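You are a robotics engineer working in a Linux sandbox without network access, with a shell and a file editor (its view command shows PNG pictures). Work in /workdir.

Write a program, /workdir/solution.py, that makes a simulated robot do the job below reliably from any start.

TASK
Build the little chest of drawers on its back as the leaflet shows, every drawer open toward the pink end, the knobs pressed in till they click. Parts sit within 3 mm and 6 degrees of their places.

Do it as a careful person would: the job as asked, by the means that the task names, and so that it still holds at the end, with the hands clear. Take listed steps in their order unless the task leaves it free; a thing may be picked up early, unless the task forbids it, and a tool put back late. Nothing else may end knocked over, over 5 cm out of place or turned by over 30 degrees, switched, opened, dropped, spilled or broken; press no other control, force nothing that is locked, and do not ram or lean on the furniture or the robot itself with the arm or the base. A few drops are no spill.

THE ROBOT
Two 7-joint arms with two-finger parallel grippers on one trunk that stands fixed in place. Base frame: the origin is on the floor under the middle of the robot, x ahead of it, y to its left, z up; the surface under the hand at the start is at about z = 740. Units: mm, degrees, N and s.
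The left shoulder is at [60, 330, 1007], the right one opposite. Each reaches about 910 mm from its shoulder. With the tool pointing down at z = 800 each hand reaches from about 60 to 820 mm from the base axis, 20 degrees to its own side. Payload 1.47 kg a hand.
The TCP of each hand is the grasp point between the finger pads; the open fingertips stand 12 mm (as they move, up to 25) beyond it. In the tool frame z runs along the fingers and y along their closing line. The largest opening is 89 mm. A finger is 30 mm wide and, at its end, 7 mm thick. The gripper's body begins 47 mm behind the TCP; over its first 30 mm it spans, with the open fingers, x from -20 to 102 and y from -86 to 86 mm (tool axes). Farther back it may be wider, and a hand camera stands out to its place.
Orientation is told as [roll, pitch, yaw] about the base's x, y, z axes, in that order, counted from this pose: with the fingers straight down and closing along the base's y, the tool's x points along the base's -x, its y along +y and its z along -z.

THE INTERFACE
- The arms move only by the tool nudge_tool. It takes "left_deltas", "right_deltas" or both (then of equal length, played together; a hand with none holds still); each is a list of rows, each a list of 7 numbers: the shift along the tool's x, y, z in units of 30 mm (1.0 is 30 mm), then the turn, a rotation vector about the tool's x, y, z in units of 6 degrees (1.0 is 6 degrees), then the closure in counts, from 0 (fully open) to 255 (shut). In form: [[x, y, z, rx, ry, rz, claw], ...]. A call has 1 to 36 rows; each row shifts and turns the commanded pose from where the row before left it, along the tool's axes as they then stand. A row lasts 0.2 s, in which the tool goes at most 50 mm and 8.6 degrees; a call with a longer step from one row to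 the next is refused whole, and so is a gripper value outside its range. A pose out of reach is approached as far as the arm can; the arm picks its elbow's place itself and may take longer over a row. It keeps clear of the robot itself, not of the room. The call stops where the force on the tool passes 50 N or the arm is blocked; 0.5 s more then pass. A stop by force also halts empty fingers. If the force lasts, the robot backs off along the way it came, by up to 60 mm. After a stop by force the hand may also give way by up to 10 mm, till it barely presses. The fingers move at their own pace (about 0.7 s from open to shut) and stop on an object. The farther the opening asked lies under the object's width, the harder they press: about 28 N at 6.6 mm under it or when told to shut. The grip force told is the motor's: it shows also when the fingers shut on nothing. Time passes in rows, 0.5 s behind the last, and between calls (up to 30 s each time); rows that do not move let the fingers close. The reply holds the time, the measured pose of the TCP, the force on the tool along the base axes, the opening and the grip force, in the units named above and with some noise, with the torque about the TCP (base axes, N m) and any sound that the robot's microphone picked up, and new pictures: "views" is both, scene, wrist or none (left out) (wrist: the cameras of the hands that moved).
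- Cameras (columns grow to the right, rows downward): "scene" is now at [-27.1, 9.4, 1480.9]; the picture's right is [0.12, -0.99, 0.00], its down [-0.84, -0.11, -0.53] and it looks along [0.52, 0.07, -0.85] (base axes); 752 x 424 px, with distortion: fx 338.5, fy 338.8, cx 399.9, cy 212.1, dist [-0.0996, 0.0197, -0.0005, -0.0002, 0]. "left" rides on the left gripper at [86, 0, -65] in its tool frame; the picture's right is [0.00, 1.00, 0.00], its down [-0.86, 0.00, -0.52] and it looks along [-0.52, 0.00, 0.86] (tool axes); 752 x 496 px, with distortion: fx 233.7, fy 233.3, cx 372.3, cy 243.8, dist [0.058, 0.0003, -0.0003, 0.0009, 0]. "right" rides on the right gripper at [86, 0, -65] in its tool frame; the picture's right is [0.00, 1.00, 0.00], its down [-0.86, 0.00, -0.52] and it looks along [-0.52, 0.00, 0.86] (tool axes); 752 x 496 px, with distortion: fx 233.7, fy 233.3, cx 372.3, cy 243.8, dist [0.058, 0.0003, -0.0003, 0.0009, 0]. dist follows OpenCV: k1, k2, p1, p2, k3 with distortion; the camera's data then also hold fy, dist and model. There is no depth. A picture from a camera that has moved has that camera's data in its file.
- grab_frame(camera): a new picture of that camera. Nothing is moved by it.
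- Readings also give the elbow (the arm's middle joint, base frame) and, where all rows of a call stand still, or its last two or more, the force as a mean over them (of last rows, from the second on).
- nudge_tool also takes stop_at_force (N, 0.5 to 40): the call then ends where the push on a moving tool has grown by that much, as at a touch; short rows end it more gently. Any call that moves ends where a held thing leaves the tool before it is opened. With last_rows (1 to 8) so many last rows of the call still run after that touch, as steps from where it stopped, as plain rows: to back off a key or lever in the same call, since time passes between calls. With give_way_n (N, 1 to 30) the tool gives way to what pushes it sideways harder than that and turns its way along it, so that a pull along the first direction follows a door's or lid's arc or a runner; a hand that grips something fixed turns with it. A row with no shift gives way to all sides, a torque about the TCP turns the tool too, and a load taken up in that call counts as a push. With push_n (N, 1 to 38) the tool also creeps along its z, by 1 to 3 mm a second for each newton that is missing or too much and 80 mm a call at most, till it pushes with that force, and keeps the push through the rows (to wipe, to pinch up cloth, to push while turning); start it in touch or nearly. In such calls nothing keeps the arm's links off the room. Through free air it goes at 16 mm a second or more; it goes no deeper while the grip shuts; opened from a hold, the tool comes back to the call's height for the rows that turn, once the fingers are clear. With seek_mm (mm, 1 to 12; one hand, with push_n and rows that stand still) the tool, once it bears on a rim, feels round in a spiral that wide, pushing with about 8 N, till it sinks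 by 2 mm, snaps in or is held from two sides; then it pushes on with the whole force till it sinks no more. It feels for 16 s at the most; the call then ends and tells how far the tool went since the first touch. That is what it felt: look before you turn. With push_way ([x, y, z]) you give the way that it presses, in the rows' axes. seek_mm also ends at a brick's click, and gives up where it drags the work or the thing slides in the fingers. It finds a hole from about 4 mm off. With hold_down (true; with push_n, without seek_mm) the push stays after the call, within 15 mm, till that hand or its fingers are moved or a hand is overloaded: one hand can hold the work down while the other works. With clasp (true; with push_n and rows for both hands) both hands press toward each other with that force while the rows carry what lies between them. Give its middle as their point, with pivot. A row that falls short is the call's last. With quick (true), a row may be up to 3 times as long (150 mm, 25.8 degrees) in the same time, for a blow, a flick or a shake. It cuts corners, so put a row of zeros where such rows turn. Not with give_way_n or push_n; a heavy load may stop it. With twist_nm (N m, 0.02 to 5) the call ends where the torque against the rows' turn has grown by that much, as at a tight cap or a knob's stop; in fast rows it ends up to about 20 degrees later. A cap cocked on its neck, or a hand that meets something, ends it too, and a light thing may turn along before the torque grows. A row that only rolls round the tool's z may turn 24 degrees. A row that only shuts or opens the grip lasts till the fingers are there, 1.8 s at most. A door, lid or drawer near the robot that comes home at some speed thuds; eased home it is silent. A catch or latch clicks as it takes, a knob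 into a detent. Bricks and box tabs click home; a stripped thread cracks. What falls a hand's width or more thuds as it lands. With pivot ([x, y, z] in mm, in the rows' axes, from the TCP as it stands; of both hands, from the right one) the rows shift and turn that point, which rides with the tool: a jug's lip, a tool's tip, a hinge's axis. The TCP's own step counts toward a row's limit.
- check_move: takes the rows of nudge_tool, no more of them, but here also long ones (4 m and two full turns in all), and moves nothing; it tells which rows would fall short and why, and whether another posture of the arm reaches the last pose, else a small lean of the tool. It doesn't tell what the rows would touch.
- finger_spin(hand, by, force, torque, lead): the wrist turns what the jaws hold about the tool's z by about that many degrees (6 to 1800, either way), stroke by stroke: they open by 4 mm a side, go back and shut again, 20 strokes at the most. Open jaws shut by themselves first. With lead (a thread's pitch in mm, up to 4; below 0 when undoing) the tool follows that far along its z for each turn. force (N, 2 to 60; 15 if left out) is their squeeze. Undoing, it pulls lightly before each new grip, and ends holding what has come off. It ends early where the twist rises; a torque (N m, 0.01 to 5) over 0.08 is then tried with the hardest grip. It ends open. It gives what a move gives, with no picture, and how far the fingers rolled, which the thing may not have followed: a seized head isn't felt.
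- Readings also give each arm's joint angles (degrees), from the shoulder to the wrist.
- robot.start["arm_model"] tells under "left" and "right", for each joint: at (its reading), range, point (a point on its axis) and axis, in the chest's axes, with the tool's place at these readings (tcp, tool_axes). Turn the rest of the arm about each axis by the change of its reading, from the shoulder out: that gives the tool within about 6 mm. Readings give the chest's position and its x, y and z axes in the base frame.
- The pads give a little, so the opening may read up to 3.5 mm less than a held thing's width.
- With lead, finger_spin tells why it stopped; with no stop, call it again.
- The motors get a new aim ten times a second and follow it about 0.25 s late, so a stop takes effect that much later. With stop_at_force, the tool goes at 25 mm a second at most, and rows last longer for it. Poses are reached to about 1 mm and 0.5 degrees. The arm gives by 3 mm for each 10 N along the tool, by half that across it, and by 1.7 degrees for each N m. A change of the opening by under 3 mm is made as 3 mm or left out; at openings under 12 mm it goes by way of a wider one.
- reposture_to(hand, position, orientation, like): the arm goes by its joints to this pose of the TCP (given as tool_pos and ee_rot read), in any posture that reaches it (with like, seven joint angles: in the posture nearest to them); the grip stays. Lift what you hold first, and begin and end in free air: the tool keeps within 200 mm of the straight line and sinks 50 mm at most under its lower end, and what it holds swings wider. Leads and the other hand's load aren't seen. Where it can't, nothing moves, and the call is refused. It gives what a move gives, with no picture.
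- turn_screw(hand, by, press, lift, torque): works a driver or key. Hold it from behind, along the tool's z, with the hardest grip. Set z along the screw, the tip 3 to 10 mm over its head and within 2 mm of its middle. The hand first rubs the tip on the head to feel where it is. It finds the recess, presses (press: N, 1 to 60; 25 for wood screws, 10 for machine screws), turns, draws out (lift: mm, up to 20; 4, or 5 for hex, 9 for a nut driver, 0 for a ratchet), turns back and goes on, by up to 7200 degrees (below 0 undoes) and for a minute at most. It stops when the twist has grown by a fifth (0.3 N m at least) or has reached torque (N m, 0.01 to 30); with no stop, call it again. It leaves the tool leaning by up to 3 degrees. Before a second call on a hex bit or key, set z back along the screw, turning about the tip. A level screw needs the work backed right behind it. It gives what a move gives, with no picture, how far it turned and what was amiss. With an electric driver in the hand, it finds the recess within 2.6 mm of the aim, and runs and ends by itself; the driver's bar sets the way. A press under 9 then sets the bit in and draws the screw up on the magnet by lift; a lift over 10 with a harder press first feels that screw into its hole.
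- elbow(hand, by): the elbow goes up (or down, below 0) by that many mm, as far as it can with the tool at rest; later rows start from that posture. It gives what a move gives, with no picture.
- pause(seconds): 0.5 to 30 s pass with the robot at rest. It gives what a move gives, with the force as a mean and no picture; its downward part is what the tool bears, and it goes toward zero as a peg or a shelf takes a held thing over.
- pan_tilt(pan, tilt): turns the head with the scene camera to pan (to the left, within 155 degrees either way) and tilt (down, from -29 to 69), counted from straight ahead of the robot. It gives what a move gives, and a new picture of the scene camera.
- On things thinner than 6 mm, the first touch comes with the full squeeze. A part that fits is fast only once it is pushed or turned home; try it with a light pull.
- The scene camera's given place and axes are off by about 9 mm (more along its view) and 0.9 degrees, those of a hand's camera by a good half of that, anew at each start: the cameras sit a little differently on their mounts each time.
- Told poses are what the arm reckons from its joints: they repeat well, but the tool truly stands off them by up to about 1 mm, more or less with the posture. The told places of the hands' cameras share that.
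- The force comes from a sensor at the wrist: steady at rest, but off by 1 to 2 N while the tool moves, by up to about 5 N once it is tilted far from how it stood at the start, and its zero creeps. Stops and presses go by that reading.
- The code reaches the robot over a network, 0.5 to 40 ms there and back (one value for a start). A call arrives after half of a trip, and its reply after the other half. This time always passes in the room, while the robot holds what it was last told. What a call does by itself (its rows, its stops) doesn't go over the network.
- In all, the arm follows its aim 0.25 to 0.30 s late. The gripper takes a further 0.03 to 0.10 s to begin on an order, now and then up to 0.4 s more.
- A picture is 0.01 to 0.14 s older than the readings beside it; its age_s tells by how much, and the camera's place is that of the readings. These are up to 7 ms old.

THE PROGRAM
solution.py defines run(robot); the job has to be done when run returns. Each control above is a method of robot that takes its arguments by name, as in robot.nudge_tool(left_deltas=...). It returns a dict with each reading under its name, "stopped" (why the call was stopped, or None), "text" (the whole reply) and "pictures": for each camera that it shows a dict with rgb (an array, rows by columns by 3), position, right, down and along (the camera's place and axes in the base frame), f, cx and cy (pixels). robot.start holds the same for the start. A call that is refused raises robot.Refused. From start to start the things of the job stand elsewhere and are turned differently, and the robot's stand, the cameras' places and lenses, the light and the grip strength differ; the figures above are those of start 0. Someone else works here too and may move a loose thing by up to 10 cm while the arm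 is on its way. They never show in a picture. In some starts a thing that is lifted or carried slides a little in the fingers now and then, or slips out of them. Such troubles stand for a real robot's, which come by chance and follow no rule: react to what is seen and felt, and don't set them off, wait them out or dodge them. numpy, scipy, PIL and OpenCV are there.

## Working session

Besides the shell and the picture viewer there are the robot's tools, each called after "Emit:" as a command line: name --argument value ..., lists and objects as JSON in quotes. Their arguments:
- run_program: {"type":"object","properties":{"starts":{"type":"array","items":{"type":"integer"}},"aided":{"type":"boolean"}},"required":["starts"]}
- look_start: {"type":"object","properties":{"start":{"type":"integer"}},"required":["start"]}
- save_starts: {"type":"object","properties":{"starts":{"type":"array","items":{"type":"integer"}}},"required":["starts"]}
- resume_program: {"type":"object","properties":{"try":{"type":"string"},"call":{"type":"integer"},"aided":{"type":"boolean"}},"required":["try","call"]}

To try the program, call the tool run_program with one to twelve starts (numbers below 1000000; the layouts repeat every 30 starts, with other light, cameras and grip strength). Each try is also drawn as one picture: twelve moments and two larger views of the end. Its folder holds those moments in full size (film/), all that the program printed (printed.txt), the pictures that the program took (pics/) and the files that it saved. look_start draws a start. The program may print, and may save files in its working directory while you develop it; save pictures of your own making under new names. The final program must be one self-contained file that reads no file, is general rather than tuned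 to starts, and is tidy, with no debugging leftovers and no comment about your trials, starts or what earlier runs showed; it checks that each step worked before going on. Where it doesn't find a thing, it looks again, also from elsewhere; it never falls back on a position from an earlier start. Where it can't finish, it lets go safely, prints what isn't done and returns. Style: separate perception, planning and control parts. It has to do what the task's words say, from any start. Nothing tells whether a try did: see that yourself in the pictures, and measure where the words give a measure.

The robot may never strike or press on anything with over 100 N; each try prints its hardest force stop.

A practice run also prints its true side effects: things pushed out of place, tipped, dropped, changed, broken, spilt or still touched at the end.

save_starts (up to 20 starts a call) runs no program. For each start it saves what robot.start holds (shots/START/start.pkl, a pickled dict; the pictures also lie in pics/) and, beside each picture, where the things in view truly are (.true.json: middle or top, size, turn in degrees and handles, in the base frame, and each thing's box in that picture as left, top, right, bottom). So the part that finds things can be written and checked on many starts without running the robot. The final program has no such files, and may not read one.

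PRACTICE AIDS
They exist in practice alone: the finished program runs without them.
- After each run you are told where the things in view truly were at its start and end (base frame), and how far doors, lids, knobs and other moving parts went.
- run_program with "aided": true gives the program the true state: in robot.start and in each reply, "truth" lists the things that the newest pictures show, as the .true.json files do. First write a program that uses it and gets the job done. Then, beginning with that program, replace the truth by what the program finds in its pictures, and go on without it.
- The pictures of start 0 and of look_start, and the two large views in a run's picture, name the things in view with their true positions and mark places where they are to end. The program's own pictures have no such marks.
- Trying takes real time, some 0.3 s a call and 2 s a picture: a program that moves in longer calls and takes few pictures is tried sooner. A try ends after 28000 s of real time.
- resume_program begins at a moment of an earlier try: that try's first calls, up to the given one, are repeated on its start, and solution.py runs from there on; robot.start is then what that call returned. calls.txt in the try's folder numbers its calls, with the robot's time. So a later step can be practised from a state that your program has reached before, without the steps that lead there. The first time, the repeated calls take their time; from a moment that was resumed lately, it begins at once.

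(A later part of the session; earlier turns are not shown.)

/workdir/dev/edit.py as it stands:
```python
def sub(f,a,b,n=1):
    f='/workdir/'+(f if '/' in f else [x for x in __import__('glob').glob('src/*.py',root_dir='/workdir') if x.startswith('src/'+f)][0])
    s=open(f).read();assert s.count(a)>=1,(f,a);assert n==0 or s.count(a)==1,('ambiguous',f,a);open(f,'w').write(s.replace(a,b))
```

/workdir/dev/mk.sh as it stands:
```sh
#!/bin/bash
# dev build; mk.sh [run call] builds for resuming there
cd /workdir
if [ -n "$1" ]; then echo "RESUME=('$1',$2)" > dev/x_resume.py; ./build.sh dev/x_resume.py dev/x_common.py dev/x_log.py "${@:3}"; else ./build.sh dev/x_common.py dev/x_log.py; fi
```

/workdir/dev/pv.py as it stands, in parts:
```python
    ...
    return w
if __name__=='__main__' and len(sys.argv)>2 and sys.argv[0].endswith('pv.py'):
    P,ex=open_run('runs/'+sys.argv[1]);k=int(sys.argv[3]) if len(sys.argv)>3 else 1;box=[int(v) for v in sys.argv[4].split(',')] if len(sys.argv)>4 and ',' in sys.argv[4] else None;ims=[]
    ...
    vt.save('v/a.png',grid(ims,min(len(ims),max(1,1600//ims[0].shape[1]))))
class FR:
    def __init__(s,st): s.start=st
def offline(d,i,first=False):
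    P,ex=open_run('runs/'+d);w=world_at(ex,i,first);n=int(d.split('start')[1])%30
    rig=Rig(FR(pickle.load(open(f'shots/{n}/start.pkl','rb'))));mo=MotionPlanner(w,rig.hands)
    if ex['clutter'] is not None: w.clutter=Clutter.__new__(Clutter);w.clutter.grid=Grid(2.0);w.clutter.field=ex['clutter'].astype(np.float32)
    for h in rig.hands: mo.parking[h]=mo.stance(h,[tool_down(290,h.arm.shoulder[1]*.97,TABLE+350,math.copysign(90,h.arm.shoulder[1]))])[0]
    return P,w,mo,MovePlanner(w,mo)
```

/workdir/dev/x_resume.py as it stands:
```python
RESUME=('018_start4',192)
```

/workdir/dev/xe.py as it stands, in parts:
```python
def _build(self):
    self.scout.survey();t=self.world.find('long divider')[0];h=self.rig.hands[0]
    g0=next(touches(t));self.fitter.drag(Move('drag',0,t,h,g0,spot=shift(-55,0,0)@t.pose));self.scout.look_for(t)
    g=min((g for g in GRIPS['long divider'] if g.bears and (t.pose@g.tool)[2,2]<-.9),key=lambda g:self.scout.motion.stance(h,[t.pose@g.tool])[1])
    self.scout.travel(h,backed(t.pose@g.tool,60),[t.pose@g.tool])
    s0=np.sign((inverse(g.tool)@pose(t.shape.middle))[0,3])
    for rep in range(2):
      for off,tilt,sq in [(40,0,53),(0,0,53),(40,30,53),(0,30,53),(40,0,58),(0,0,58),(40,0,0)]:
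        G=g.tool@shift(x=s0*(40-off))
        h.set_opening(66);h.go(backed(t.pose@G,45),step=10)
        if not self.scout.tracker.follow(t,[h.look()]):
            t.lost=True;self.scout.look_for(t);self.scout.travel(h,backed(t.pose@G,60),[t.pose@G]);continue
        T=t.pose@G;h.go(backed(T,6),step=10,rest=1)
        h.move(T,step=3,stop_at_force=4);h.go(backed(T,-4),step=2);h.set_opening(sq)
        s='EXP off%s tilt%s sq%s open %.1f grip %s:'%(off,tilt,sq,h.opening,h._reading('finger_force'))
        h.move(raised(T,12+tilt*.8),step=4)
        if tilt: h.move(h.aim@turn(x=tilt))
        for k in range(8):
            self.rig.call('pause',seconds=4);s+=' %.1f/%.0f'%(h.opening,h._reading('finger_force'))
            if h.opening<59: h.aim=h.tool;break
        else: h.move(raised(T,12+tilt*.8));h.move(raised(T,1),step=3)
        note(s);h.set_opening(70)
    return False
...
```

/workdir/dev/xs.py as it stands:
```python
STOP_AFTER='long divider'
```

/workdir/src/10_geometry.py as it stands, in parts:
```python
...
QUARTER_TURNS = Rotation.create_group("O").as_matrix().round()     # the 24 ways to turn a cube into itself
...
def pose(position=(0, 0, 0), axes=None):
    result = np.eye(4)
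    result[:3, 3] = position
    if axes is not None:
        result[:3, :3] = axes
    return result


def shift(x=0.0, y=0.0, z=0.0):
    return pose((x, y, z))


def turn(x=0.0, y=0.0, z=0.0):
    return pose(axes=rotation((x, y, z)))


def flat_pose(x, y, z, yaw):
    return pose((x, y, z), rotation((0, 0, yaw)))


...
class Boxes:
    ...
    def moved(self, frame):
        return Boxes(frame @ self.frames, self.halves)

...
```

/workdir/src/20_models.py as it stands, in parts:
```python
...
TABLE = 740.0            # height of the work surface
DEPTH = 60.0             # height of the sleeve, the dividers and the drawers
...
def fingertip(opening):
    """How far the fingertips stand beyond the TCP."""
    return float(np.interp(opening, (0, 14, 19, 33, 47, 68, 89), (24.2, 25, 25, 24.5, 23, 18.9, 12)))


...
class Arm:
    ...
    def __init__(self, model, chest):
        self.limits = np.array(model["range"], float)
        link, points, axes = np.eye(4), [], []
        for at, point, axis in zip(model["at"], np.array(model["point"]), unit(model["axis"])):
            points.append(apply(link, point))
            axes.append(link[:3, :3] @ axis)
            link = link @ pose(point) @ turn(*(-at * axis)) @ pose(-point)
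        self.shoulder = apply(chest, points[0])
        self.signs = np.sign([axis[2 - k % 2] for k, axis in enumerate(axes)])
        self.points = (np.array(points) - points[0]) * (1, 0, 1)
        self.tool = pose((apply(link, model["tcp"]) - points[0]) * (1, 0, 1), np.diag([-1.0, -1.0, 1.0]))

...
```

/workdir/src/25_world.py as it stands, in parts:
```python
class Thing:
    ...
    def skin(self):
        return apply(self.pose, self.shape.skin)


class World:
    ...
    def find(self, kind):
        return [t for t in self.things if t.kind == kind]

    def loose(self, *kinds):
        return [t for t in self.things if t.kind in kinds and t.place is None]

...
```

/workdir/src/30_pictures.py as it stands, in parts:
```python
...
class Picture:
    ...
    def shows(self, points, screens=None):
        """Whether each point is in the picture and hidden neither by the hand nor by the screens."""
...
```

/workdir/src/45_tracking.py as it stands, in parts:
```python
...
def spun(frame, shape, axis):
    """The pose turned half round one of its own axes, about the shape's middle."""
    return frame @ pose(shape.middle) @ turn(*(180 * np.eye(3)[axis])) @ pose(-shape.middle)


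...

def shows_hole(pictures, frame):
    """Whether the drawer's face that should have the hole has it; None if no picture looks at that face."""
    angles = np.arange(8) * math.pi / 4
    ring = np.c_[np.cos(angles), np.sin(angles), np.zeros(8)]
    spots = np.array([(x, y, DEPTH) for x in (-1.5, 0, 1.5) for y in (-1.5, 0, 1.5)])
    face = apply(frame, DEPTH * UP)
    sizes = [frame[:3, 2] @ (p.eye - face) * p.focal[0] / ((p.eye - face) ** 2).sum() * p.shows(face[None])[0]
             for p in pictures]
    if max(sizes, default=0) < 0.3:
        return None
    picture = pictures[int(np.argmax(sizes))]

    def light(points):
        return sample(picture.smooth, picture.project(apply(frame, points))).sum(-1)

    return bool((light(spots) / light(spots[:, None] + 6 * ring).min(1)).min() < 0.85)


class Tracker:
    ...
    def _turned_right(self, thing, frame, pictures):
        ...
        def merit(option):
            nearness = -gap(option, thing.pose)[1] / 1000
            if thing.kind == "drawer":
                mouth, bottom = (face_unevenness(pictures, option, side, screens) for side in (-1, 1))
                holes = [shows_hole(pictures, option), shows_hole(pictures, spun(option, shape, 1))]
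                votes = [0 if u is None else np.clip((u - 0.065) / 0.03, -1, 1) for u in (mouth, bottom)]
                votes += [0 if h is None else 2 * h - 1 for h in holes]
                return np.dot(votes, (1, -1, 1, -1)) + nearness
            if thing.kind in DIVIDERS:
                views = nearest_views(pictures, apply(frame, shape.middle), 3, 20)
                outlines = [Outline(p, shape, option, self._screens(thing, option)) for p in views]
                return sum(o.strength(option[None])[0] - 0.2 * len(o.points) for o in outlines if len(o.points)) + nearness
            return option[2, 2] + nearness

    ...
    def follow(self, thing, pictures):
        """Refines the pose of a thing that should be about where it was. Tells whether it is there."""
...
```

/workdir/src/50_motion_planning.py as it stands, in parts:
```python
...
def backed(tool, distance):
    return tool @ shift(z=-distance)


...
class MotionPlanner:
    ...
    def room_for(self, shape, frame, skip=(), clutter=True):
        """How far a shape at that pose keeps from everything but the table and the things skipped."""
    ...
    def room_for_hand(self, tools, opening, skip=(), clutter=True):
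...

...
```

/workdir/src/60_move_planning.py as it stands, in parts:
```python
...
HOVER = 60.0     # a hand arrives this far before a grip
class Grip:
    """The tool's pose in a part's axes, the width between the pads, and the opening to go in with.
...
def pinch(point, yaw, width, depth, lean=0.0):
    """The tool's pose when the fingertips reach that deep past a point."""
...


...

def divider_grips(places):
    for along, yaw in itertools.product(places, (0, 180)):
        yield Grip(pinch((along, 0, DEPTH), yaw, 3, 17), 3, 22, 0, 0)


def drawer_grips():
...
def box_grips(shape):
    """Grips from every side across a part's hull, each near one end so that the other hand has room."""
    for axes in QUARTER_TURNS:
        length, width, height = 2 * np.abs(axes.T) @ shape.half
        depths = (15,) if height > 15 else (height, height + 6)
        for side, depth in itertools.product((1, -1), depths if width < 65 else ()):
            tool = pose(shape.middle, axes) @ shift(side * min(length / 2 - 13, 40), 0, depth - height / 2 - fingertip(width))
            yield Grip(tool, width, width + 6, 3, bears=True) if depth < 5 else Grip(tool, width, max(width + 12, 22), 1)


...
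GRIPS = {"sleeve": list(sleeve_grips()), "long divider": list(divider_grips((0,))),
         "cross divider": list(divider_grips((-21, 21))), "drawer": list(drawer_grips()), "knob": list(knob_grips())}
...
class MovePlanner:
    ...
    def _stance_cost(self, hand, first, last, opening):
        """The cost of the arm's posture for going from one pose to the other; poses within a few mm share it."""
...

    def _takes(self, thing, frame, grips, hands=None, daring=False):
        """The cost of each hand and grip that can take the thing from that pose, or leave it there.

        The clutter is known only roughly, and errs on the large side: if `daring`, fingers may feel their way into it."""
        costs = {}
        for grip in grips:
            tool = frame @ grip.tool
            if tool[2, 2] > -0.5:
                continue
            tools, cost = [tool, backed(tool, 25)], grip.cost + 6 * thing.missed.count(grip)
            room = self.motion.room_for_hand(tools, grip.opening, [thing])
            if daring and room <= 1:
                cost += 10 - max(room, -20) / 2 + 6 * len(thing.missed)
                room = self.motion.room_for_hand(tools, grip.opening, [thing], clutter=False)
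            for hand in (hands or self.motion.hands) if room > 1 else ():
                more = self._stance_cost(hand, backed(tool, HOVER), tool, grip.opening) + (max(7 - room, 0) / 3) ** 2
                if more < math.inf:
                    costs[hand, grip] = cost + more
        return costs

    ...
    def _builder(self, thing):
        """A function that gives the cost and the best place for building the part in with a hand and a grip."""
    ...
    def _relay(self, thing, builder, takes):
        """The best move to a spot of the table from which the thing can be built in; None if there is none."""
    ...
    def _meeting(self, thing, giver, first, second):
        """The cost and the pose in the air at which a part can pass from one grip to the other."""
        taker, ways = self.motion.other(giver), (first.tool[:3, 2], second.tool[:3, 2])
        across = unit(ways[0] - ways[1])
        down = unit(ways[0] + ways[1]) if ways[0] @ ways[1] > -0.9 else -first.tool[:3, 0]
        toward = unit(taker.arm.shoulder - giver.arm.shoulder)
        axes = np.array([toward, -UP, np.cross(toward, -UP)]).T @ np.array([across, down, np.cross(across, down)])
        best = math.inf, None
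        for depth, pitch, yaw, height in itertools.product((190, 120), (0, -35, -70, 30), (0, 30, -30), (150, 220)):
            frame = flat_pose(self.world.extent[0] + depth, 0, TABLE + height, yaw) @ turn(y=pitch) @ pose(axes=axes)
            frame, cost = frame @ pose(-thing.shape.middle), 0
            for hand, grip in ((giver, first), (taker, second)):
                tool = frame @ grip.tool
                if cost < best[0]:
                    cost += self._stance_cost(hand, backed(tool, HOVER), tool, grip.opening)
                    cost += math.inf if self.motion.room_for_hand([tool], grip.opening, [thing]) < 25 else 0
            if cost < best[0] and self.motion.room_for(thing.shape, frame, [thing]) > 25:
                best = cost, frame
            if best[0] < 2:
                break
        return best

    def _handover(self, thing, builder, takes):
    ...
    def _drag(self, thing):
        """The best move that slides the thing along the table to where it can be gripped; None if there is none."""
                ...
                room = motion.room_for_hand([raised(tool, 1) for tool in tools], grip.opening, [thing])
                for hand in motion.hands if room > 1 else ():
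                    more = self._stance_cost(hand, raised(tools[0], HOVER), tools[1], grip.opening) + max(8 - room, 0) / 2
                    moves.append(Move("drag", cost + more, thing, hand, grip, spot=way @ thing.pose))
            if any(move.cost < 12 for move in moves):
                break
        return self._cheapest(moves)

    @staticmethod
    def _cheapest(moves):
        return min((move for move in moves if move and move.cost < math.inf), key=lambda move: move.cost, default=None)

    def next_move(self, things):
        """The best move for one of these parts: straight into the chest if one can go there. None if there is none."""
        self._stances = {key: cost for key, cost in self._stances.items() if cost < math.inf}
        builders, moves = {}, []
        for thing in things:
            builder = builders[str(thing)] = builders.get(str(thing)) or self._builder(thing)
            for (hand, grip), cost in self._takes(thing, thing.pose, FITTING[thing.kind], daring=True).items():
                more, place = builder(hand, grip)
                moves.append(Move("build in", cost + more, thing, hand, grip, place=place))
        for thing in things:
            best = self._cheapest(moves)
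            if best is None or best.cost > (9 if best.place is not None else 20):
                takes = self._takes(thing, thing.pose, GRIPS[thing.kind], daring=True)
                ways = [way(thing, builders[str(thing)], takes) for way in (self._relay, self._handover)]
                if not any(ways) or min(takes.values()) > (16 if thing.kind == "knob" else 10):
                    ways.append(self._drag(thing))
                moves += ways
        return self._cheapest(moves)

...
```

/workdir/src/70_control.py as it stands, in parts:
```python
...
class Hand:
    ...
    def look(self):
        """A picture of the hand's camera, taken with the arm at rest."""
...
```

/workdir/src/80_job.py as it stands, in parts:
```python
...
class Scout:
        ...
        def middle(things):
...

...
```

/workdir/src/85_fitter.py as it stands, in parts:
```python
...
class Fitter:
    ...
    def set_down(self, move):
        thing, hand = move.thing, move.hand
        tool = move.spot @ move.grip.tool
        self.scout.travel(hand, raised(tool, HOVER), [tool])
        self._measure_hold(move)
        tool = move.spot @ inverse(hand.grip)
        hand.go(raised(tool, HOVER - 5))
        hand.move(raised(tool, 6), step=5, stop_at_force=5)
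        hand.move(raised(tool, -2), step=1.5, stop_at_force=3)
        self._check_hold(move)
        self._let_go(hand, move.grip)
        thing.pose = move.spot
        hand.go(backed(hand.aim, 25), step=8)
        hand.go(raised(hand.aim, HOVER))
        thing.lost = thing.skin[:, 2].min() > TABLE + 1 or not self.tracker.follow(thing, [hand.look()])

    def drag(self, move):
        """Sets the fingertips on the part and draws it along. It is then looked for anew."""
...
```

```bash
cd /workdir && grep -h "  at " runs/01[456]_*/dev.txt | sed 's/.*q\[//;s/\]//;s/\.//g' | awk '{print $6}' | sort -n | head -12 | tr '\n' ' '; cat > /tmp/e2.py <<'EOF'
exec(open('/workdir/dev/edit.py').read())
sub('20','''        self.limits = np.array(model["range"], float)
''','''        self.limits = np.array(model["range"], float)
        self.limits[5, 0] = -4      # the wrist stays bent one way: the robot carries no load through to the other
''')
sub('60','''def divider_grips(places):
    for along, yaw in itertools.product(places, (0, 180)):
        yield Grip(pinch((along, 0, DEPTH), yaw, 3, 17), 3, 22, 0, 0)
''','''def divider_grips(places):
    """From above by its faces, at the given places or else near an end."""
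    for along, yaw in itertools.product((*places, -39, 39), (0, 180)):
        yield Grip(pinch((along, 0, DEPTH), yaw, 3, 17), 3, 22, 0 if along in places else 0.9, 0)
''')
sub('60','''    """Grips from every side across a part's hull, each near one end so that the other hand has room."""
    for axes in QUARTER_TURNS:
        length, width, height = 2 * np.abs(axes.T) @ shape.half
        depths = (15,) if height > 15 else (height, height + 6)
        for side, depth in itertools.product((1, -1), depths if width < 65 else ()):
            tool = pose(shape.middle, axes) @ shift(side * min(length / 2 - 13, 40), 0, depth - height / 2 - fingertip(width))
            yield Grip(tool, width, width + 6, 3, bears=True) if depth < 5 else Grip(tool, width, max(width + 12, 22), 1)
''','''    """Grips from every side across a part's hull: near an end, which leaves the other hand room, or in the middle."""
    for axes in QUARTER_TURNS:
        length, width, height = 2 * np.abs(axes.T) @ shape.half

        def tool(along, depth):
            return pose(shape.middle, axes) @ shift(along, 0, depth - height / 2 - fingertip(width))

        if width < 65:
            for side in (1, -1) if height > 15 else (1, 0, -1):
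                yield Grip(tool(side * min(length / 2 - 13, 40), min(15, height + 7)), width, max(width + 12, 22), 1)
            for along in (0, -18, 18) if height < 15 else ():
                yield Grip(tool(along, height), width, width + 6, 3 + abs(along) / 6, bears=True)
''')
sub('60','''            tools, cost = [tool, backed(tool, 25)], grip.cost''','''            tools, cost = [backed(tool, 3.5 * grip.bears), backed(tool, 25)], grip.cost''')
sub('60','''        for depth, pitch, yaw, height in itertools.product((190, 120), (0, -35, -70, 30), (0, 30, -30), (150, 220)):
            frame = flat_pose(self.world.extent[0] + depth, 0, TABLE + height, yaw) @ turn(y=pitch) @ pose(axes=axes)
            frame, cost = frame @ pose(-thing.shape.middle), 0
            for hand, grip in ((giver, first), (taker, second)):
                tool = frame @ grip.tool
                if cost < best[0]:
                    cost += self._stance_cost(hand, backed(tool, HOVER), tool, grip.opening)
                    cost += math.inf if self.motion.room_for_hand([tool], grip.opening, [thing]) < 25 else 0
            if cost < best[0] and self.motion.room_for(thing.shape, frame, [thing]) > 25:
                best = cost, frame
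            if best[0] < 2:
                break
        return best
''','''        for pitch, yaw, depth, y, height in itertools.product((0, -35, 30, -70), (0, 30, -30), (130, 190), (0, 100, -100), (130, 200)):
            frame = flat_pose(self.world.extent[0] + depth, y, TABLE + height, yaw) @ turn(y=pitch) @ pose(axes=axes)
            frame, cost = frame @ pose(-thing.shape.middle), height / 200
            for hand, grip in ((giver, first), (taker, second)):
                tool = frame @ grip.tool
                if cost < best[0]:
                    cost += self._stance_cost(hand, backed(tool, HOVER), tool, grip.opening)
                    cost += math.inf if self.motion.room_for_hand([tool], grip.opening, [thing]) < 25 else 0
            if cost < best[0] and self.motion.room_for(thing.shape, frame, [thing]) > 25:
                best = cost, frame
            if best[0] < 2.5:
                break
        return best
''')
sub('45','def shows_hole(pictures, frame):','def shows_hole(pictures, frame, screens):')
sub('45','p.shows(face[None])[0]','p.shows(face[None], screens)[0]')
sub('45','[shows_hole(pictures, option), shows_hole(pictures, spun(option, shape, 1))]','[shows_hole(pictures, end, screens) for end in (option, spun(option, shape, 1))]')
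EOF
python3 /tmp/e2.py
cat > /tmp/t1.py <<'EOF'
exec(open('/workdir/dev/pv.py').read().split("if __name__")[0]+"class FR:"+open('/workdir/dev/pv.py').read().split("class FR:")[1])
for run,i in (('018_start4',25),('023_start4',7),('023_start4',25)):
    P,w,mo,pl=offline(run,i)
    t=w.find('long divider')[0];G=GRIPS[t.kind];t0=time.time();m=pl.next_move([t]);print(time.time()-t0,m.action,m.cost,m.hand.side,G.index(m.grip),m.grip.bears,m.grip.tool[:3,3],m.second and m.second.tool[:3,3],m.spot[:3,3])
EOF
python3 /tmp/t1.py
```

```text
36 37 38 39 42 43 44 44 44 44 44 44 1.7396762371063232 hand over 11.59235582546535 left 25 True [ 0.   18.96 30.  ] [-39.     0.    67.37] [442.    21.21 848.79]
1.5665957927703857 hand over 12.396623425470578 left 25 True [ 0.   18.96 30.  ] [-39.     0.    67.37] [442.    21.21 848.79]Traceback (most recent call last):
  File "/tmp/t1.py", line 4, in <module>
    t=w.find('long divider')[0];G=GRIPS[t.kind];t0=time.time();m=pl.next_move([t]);print(time.time()-t0,m.action,m.cost,m.hand.side,G.index(m.grip),m.grip.bears,m.grip.tool[:3,3],m.second and m.second.tool[:3,3],m.spot[:3,3])
                                                                                                        ^^^^^^^^
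AttributeError: 'NoneType' object has no attribute 'action'
```

```bash
cd /workdir && cat > /tmp/e2.py <<'EOF'
exec(open('/workdir/dev/edit.py').read())
sub('60','for along in (0, -18, 18) if','for along in (0, -18, 18, -36, 36) if')
sub('60','3 + abs(along) / 6, bears','3 + (along / 12) ** 2, bears')
EOF
python3 /tmp/e2.py; python3 /tmp/t1.py;  python3 dev/pv.py 023_start4 24,25 1
```

```text
2.051283836364746 hand over 11.59235582546535 left 25 True [ 0.   18.96 30.  ] [-39.     0.    67.37] [442.    21.21 848.79]
1.9769387245178223 hand over 12.396623425470578 left 25 True [ 0.   18.96 30.  ] [-39.     0.    67.37] [442.    21.21 848.79]
4.589234828948975 hand over 21.30778709644328 right 41 True [ 36.   -18.96  30.  ] [-39.     0.    67.37] [442.    78.79 848.79]
```

View /workdir/v/a.png

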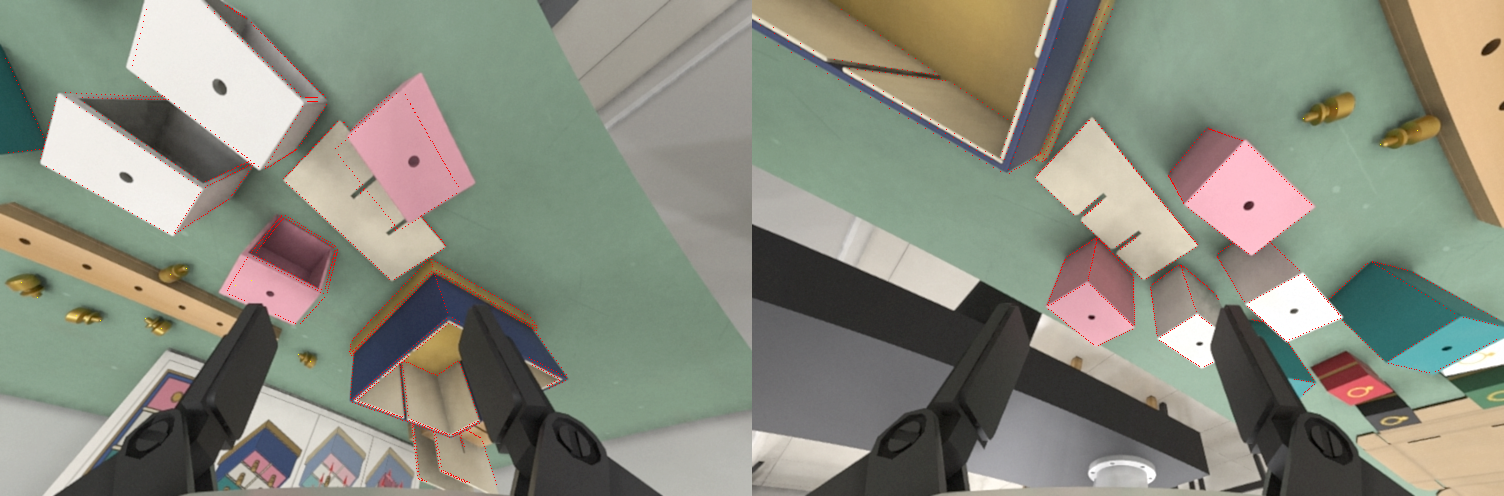

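```bash
cd /workdir && cat > /tmp/e2.py <<'EOF'
exec(open('/workdir/dev/edit.py').read())
sub('60','''    @staticmethod
    def _cheapest''','''    def _make_room(self, thing):
        """The best move that takes a loose part next to the thing out of the way; None if there is none."""
        moves = []
        for other in self.world.loose("drawer", "knob"):
            distance = other.shape.hull.moved(other.pose).distance(thing.skin).min()
            if other is not thing and not other.lost and distance < 30:
                move = self._relay(other, self._builder(other), self._takes(other, other.pose, GRIPS[other.kind]))
                other.lost = True
                afterwards = min(self._takes(thing, thing.pose, GRIPS[thing.kind]).values(), default=math.inf)
                other.lost = False
                if move:
                    move.cost += min(afterwards, 15) + distance / 10 + 3 * other.troubles
                    moves.append(move)
        return self._cheapest(moves)

    @staticmethod
    def _cheapest''')
sub('60','''                    ways.append(self._drag(thing))
''','''                    ways.append(self._drag(thing) or self._make_room(thing))
''')
sub('85','''        thing.lost = thing.skin[:, 2].min() > TABLE + 1 or not self.tracker.follow(thing, [hand.look()])
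''','''        thing.lost = thing.skin[:, 2].min() > TABLE + 1 or not self.tracker.follow(thing, [hand.look()])
        thing.troubles += 1
''')
EOF
python3 /tmp/e2.py; python3 /tmp/t1.py; dev/mk.sh 018_start4 192 dev/xs.py
```

```text
2.129655599594116 hand over 11.59235582546535 left 25 True [ 0.   18.96 30.  ] [-39.     0.    67.37] [442.    21.21 848.79]
2.0593228340148926 hand over 12.396623425470578 left 25 True [ 0.   18.96 30.  ] [-39.     0.    67.37] [442.    21.21 848.79]
2781 solution.pyTraceback (most recent call last):
  File "/tmp/t1.py", line 4, in <module>
    t=w.find('long divider')[0];G=GRIPS[t.kind];t0=time.time();m=pl.next_move([t]);print(time.time()-t0,m.action,m.cost,m.hand.side,G.index(m.grip),m.grip.bears,m.grip.tool[:3,3],m.second and m.second.tool[:3,3],m.spot[:3,3])
                                                                                                                                    ~~~~~~~^^^^^^^^
ValueError: <__main__.Grip object at 0x7fbd63d6dad0> is not in list
```

Emit:
resume_program --try "018_start4" --call 192 --aided true

```text
start 4: the program ran to its end; ended at 721 s after 189 calls; force stops 0; side effects: none; picture: runs/025_start4/film.png
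truly, at the start (base frame, mm): gold chest back middle [512.0, 169.0, 748.0], turned 99.0 degrees; blue chest sleeve middle [428.0, 375.0, 770.0], turned -110.0 degrees; two-slot divider middle [589.0, 350.0, 776.0], turned -90.0 degrees; one-slot divider middle [626.0, 350.0, 776.0], turned -90.0 degrees; one-slot divider middle [662.0, 350.0, 776.0], turned -90.0 degrees; pink little drawer middle [409.0, 2.0, 770.0], turned -100.0 degrees; pink little drawer middle [520.0, -1.0, 770.0], turned -86.0 degrees; white little drawer middle [435.0, -73.0, 770.0], turned -90.0 degrees; white little drawer middle [500.0, -92.0, 770.0], turned -92.0 degrees; teal little drawer middle [437.0, -179.0, 770.0], turned 31.0 degrees; teal little drawer middle [550.0, -193.0, 770.0], turned 26.0 degrees; drawer knob middle [612.0, -68.0, 747.0], turned 156.0 degrees; drawer knob middle [645.0, 91.0, 747.0], turned -95.0 degrees; drawer knob middle [709.0, -151.0, 747.0], turned 41.0 degrees; drawer knob middle [723.0, -108.0, 747.0], turned 106.0 degrees; drawer knob middle [695.0, -57.0, 747.0], turned -107.0 degrees
truly, at the end (base frame, mm): gold chest back middle [515.0, 169.0, 748.0], turned 99.0 degrees; blue chest sleeve middle [515.0, 168.0, 773.0], turned -81.0 degrees; two-slot divider middle [515.0, 168.0, 773.0], turned -171.0 degrees; one-slot divider middle [626.0, 350.0, 776.0], turned -90.0 degrees; one-slot divider middle [662.0, 350.0, 776.0], turned -90.0 degrees; pink little drawer middle [409.0, 2.0, 770.0], turned -100.0 degrees; pink little drawer middle [520.0, -1.0, 770.0], turned -86.0 degrees; white little drawer middle [435.0, -73.0, 770.0], turned -90.0 degrees; white little drawer middle [500.0, -92.0, 770.0], turned -92.0 degrees; teal little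 drawer middle [437.0, -179.0, 770.0], turned 31.0 degrees; teal little drawer middle [550.0, -193.0, 770.0], turned 26.0 degrees; drawer knob middle [612.0, -68.0, 747.0], turned 156.0 degrees; drawer knob middle [645.0, 91.0, 747.0], turned -95.0 degrees; drawer knob middle [709.0, -151.0, 747.0], turned 41.0 degrees; drawer knob middle [723.0, -108.0, 747.0], turned 106.0 degrees; red ring box middle [480.0, -295.0, 753.0], turned -84.0 degrees
Not built in: pink drawer, pink drawer, teal drawer, teal drawer, white drawer, white drawer, cross divider, cross divider, knob, knob, knob, knob, knob, knob
```

```bash
cd /workdir && cat runs/025_start4/dev.txt | grep -v "follow cross" | cut -c1-200 | head -60
```

```text
 192  418s cpu   3 p-1  STATE 192
 192  418s cpu   5 p-1  PLAN hand over long divider [497.06 370.79 741.5 ] left g25 c11.6 spot [442.    21.21 848.79] HANDOVER g3
 194  428s cpu   5 p-1    at left [497. 371. 820.] q[ -5.   8.  -1. 134.   0.  38. -99.]
 196  430s cpu   5 p0   follow long divider True m0.79 d0.5/0.1 terr [ 0.6  -0.17  0.5 ] 0.4 
 198  432s cpu   5 p1   follow long divider True m0.82 d0.2/0.0 terr [ 0.49 -0.29  0.5 ] 0.4 
 200  434s cpu   5 p1     guard 4 free err[ 0.01 -0.11 -0.36 -0.09  0.21  0.13] F[-0.5  0.2 -0.1]
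 202  436s cpu   6 p1     shut 60.0 g18.8
 206  442s cpu   6 p1   STOP reposture_to stopped (left hand): the held thing left the tool; the commanded pose is now the measured one
 206  442s cpu   6 p1   FAILED the left arm was stopped on its way: stopped (left hand): the held thing left the tool; the commanded pose is now the measured one
 207  443s cpu   6 p1   STATE 207
 217  459s cpu  16 p4   anyhow long divider True [476.57 118.57 804.57] up[-0.  1. -0.] terr [-0.43  0.57 -0.43] 0.2 P[2, 3, 4] near[485. 134. 905.] [0.8, 0.81, 0.81, 0.47, 0.46, 0.08, 0.02, 0.23, 0.4
 224  483s cpu  26 p6   anyhow long divider True [476.64 118.56 804.47] up[ 0.  1. -0.] terr [-0.36  0.56 -0.53] 0.2 P[5, 6, 2, 3] near[477. 119. 805.] [0.82, 0.83, 0.41, 0.42, 0.44, 0.82, 0.4, 0.42]
 224  483s cpu  26 p6   follow pink drawer True m0.90 d0.4/0.6 terr [-0.1   0.78 -0.  ] -0.1 {0.163, 0.027}
 224  483s cpu  26 p6   follow pink drawer True m0.81 d0.1/0.1 terr [ 0.15  0.55 -0.  ] 0.5 {0.105, 0.031}
 224  483s cpu  27 p6   follow sleeve True m0.80 d0.2/0.0 terr [-0.07 -0.   -0.01] 0.2 
 224  483s cpu  27 p6   STATE 224
 224  483s cpu  32 p6   PLAN hand over long divider [476.64 118.56 804.47] right g50 c9.2 spot [442.   -21.21 848.79] HANDOVER g0
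 227  506s cpu  32 p6     at right [447. 145. 876.] q[ 50.  32.   1.  87.  -1.  60. -87.]
 229  507s cpu  32 p7   follow long divider True m0.81 d0.4/0.0 terr [-0.77  0.66 -0.53] 0.2 
 231  510s cpu  32 p8   follow long divider True m0.84 d0.4/0.0 terr [-0.57  0.31 -0.54] 0.3 
 233  512s cpu  32 p8     guard 4 free err[-0.38 -0.14  0.09 -0.15  0.03 -0.15] F[-0.1  0.  -0.3]
 234  514s cpu  32 p8     shut 60.0 g16.5
 237  519s cpu  32 p8     at right [482.  -8. 878.] q[  9.  12.  17. 127.  67.  40. -27.]
 238  520s cpu  32 p9   held long divider d[-0.78  0.3   0.09 -0.06 -0.06 -0.3 ] terr [-0.31 -0.51 -0.45] 0.3
 240  524s cpu  32 p9     at left [440.  68. 939.] q[ 43.  -7. -23. 138.  58.  48. -21.]
 241  524s cpu  32 p10  held long divider d[ 0.04 -0.01  0.05 -0.   -0.02 -0.01] terr [-0.37 -0.48 -0.48] 0.3
 243  528s cpu  32 p10    guard 4 free err[ 0.47  0.12 -0.01  0.06  0.12 -0.01] F[-0.6  0.  -0.2]
 244  529s cpu  32 p10    shut 2.8 g25.0
 247  532s cpu  32 p11  held long divider d[ 0.37  0.24 -0.02  0.28  0.28  0.03] terr [ 0.21 -0.47 -0.47] 0.5
 247  532s cpu  32 p11  PLAN build in long divider [441.21  -0.47 869.53] left g0 c0.0 place [0. 0.] 90
 249  537s cpu  32 p11    at left [512. 169. 910.] q[ 22.   6.  -3. 120.   0.  54.  28.]
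 250  537s cpu  32 p12  held long divider d[-0.21 -0.32 -0.01 -0.17 -0.07 -0.21] terr [ 0.19  0.06 -0.72] 0.2
 250  537s cpu  33 p12  follow sleeve True m0.89 d0.2/0.1 terr [-0.13  0.15 -0.01] 0.0 
 252  540s cpu  33 p13  held long divider d[-0.1   0.03 -0.   -0.08 -0.19 -0.1 ] terr [-0.2   0.58 -0.01] 0.3
 252  540s cpu  33 p13  follow sleeve True m0.92 d0.1/0.0 terr [-0.19  0.21 -0.02] 0.0 
 254  543s cpu  33 p13    guard 3 stop err[ 0.48 -0.82  2.2   0.15 -0.1  -0.1 ] F[-1.3  0.6  0.9]
 256  545s cpu  33 p14  held long divider d[ 1.59 -0.03 -3.55  0.32  0.93  0.37] terr [1.63 0.12 3.14] 0.4
 256  545s cpu  33 p14  follow sleeve True m0.90 d0.0/0.0 terr [-0.21  0.24 -0.02] -0.0 
 258  548s cpu  33 p14    guard 3 stop err[-0.21 -0.26  3.33 -0.11 -0.09 -0.07] F[-0.3  0.1  0. ]
 260  549s cpu  33 p15  held long divider d[ 1.42  0.16 -0.   -0.01  0.23  0.17] terr [3.26 0.96 2.99] -0.1
 260  549s cpu  33 p15  follow sleeve True m0.90 d0.0/0.0 terr [-0.25  0.25 -0.02] -0.0 
 262  553s cpu  33 p15    guard 3 stop err[ 0.35 -0.25  1.91  0.21 -0.01 -0.03] F[-0.3  0.6  1.6]
 264  554s cpu  33 p16  held long divider d[ 0.55 -0.41 -0.01 -0.   -0.09  0.05] terr [4.02 0.97 2.18] -0.1
 264  554s cpu  33 p16  follow sleeve True m0.90 d0.1/0.1 terr [-0.15  0.27 -0.03] 0.1 
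 266  557s cpu  33 p16    guard 3 free err[ 0.22 -0.04  1.5  -0.2   0.14 -0.18] F[-0.9  0.5  4.1]
 268  559s cpu  33 p17  held long divider d[ 0.09  0.37 -0.01 -0.07  0.02 -0.01] terr [5.11 1.27 2.99] -0.1
 268  559s cpu  33 p17  follow sleeve True m0.88 d0.2/0.1 terr [-0.28  0.15 -0.03] -0.0 
 270  562s cpu  33 p17    guard 3 free err[-0.3  -0.67  1.02 -0.24  0.13 -0.07] F[-0.8  0.5  3.9]
 272  564s cpu  34 p18  held long divider d[-0.19 -0.36 -0.01 -0.01  0.07  0.1 ] terr [5.21 0.9  2.6 ] 0.0
 272  564s cpu  34 p18  follow sleeve True m0.87 d0.2/0.0 terr [-0.07  0.2  -0.03] 0.0 
 274  567s cpu  34 p18    guard 3 free err[-0.04 -0.47  0.54 -0.21  0.16 -0.09] F[-0.9  0.2  1.5]
 275  568s cpu  34 p18    guard 5 stop err[-0.04 -0.57 51.14 -0.19  0.07 -0.19] F[-0.4  0.7  0.3]
 277  570s cpu  34 p18    guard 5 stop err[-0.79 -0.07 50.94 -0.18 -0.03 -0.09] F[-0.6  0.3  0.1]
 279  572s cpu  34 p18    guard 5 stop err[-0.35 -0.35 50.04 -0.18 -0.03 -0.09] F[-0.6  0.2 -0.1]
 281  574s cpu  34 p18    guard 5 stop err[-0.01 -0.89 49.04 -0.18 -0.03 -0.09] F[-0.5  0.3 -0.1]
 283  576s cpu  34 p18    guard 5 stop err[-0.15  0.07 48.34 -0.18 -0.03 -0.09] F[-0.5  0.5  0.1]
 285  578s cpu  34 p18    guard 5 stop err[ 0.01 -0.47 47.54 -0.18 -0.03 -0.09] F[-0.4  0.2  0.1]
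 287  580s cpu  34 p18    guard 5 stop err[ 0.64 -0.57 46.54 -0.24  0.36 -0.19] F[0.  0.6 1.4]
 289  582s cpu  34 p18    guard 5 stop err[ 0.17 -0.42 45.34 -0.24  0.36 -0.19] F[-0.4  0.2  0. ]
 291  584s cpu  34 p18    guard 5 stop err[ 0.33  0.18 45.64 -0.26 -0.15 -0.19] F[-0.7  0.4 -0.1]
```

```bash
cd /workdir && cat runs/025_start4/dev.txt | grep -v "follow " | cut -c1-150 | tail -n +50 | grep -v "guard 5 stop"; python3 dev/pv.py 025_start4 12,13,14 3 290,130,460,400
```

```text
 295  588s cpu  34 p18    at left [512. 169. 910.] q[ 16.   6.   4. 120.  -0.  55.  29.]
 296  588s cpu  34 p19  held long divider d[ 0.08  0.47  0.01  0.16 -0.08 -0.04] terr [6.54 1.08 5.15] -0.1
 298  591s cpu  34 p20  held long divider d[-0.03  0.    0.    0.07 -0.05 -0.15] terr [6.83 1.15 4.88] 0.1
 300  594s cpu  34 p20    guard 3 free err[ 0.01 -0.11 -0.17  0.08 -0.03 -0.12] F[-0.4  0.5 -0.1]
 317  611s cpu  34 p20  FAILED the long divider is stuck 48 mm over its seat
 318  612s cpu  34 p20    shut 2.8 g25.5
 320  614s cpu  34 p20  PLAN build in long divider [509.69 170.15 855.31] left g0 c0.0 place [0. 0.] 90
 321  615s cpu  34 p20    at left [512. 169. 910.] q[ 16.   5.   4. 120.  -1.  54.  29.]
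 322  616s cpu  35 p21  held long divider d[-7.88  0.07  5.83  0.38 -8.35 -0.45] terr [-2.43 -0.52  3.4 ] 0.2
 324  618s cpu  35 p22  held long divider d[-0.16  0.35  0.   -0.04 -0.08 -0.05] terr [-3.8  -0.27  3.94] 0.1
 326  621s cpu  35 p22    guard 3 free err[ 0.16 -0.37  0.07  0.02  0.    0.01] F[-0.6  0.3  0.1]
 333  628s cpu  35 p22  FAILED the long divider slipped out
 334  629s cpu  35 p22  STOP nudge_tool stopped in row 3 (left hand): the held thing left the tool; the commanded pose is now the measured one
 335  630s cpu  35 p22  STATE 335
 345  645s cpu  45 p25  anyhow long divider True [508.8  168.66 801.87] up[0.52 0.   0.85] terr [-0.2  -0.34 -0.13] -0.1 P[23, 24, 25] near[512. 168. 
 352  668s cpu  55 p27  anyhow long divider True [508.88 168.72 801.75] up[-0.52 -0.    0.85] terr [-0.12 -0.28 -0.25] 0.0 P[26, 27, 23, 24] near[509.
 352  668s cpu  55 p27  STATE 352
 352  668s cpu  56 p27  PLAN build in long divider [508.88 168.72 801.75] left g1 c0.0 place [0. 0.] -90
 353  681s cpu  56 p27    at left [559. 177. 885.] q[13. 40. -1. 74. 11. 96. 19.]
 359  688s cpu  56 p29    guard 4 free err[-0.66 -0.47 -0.4   0.17 -0.13  0.2 ] F[-0.4  0.2  0.4]
 360  689s cpu  56 p29    shut 2.8 g24.5
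 363  693s cpu  56 p29    at left [515. 169. 910.] q[ 20.   6.  -1. 120.   0.  54.  28.]
 364  694s cpu  56 p30  held long divider d[-0.73 -0.09 -0.03  0.02 -0.    0.04] terr [0.42 0.86 0.68] 0.1
 366  697s cpu  56 p31  held long divider d[ 0.06  0.29 -0.01 -0.11  0.63  0.03] terr [ 0.98 -0.17  0.88] 0.0
 368  700s cpu  57 p31    guard 3 free err[-0.13 -0.17  0.03 -0.14 -0.14 -0.02] F[ 0.2  0.4 -0.1]
 369  704s cpu  57 p31    guard 5 free err[-0.43 -0.37 -0.37 -0.14 -0.14  0.08] F[-0.5  0.1  0.1]
 370  705s cpu  57 p31    guard 6 stop err[ 0.67 -0.37  2.83 -0.21 -0.36  0.08] F[-0.4  0.2  0.9]
 374  709s cpu  57 p32  height long divider 0.0892321116579069
 380  719s cpu  57 p34  height sleeve -0.3682737251292565
 380  719s cpu  57 p34  height long divider 0.06494856576068742
 381  721s cpu  57 p34  END ['pink drawer', 'pink drawer', 'teal drawer', 'teal drawer', 'white drawer', 'white drawer', 'cross divider', 'cross divid
```

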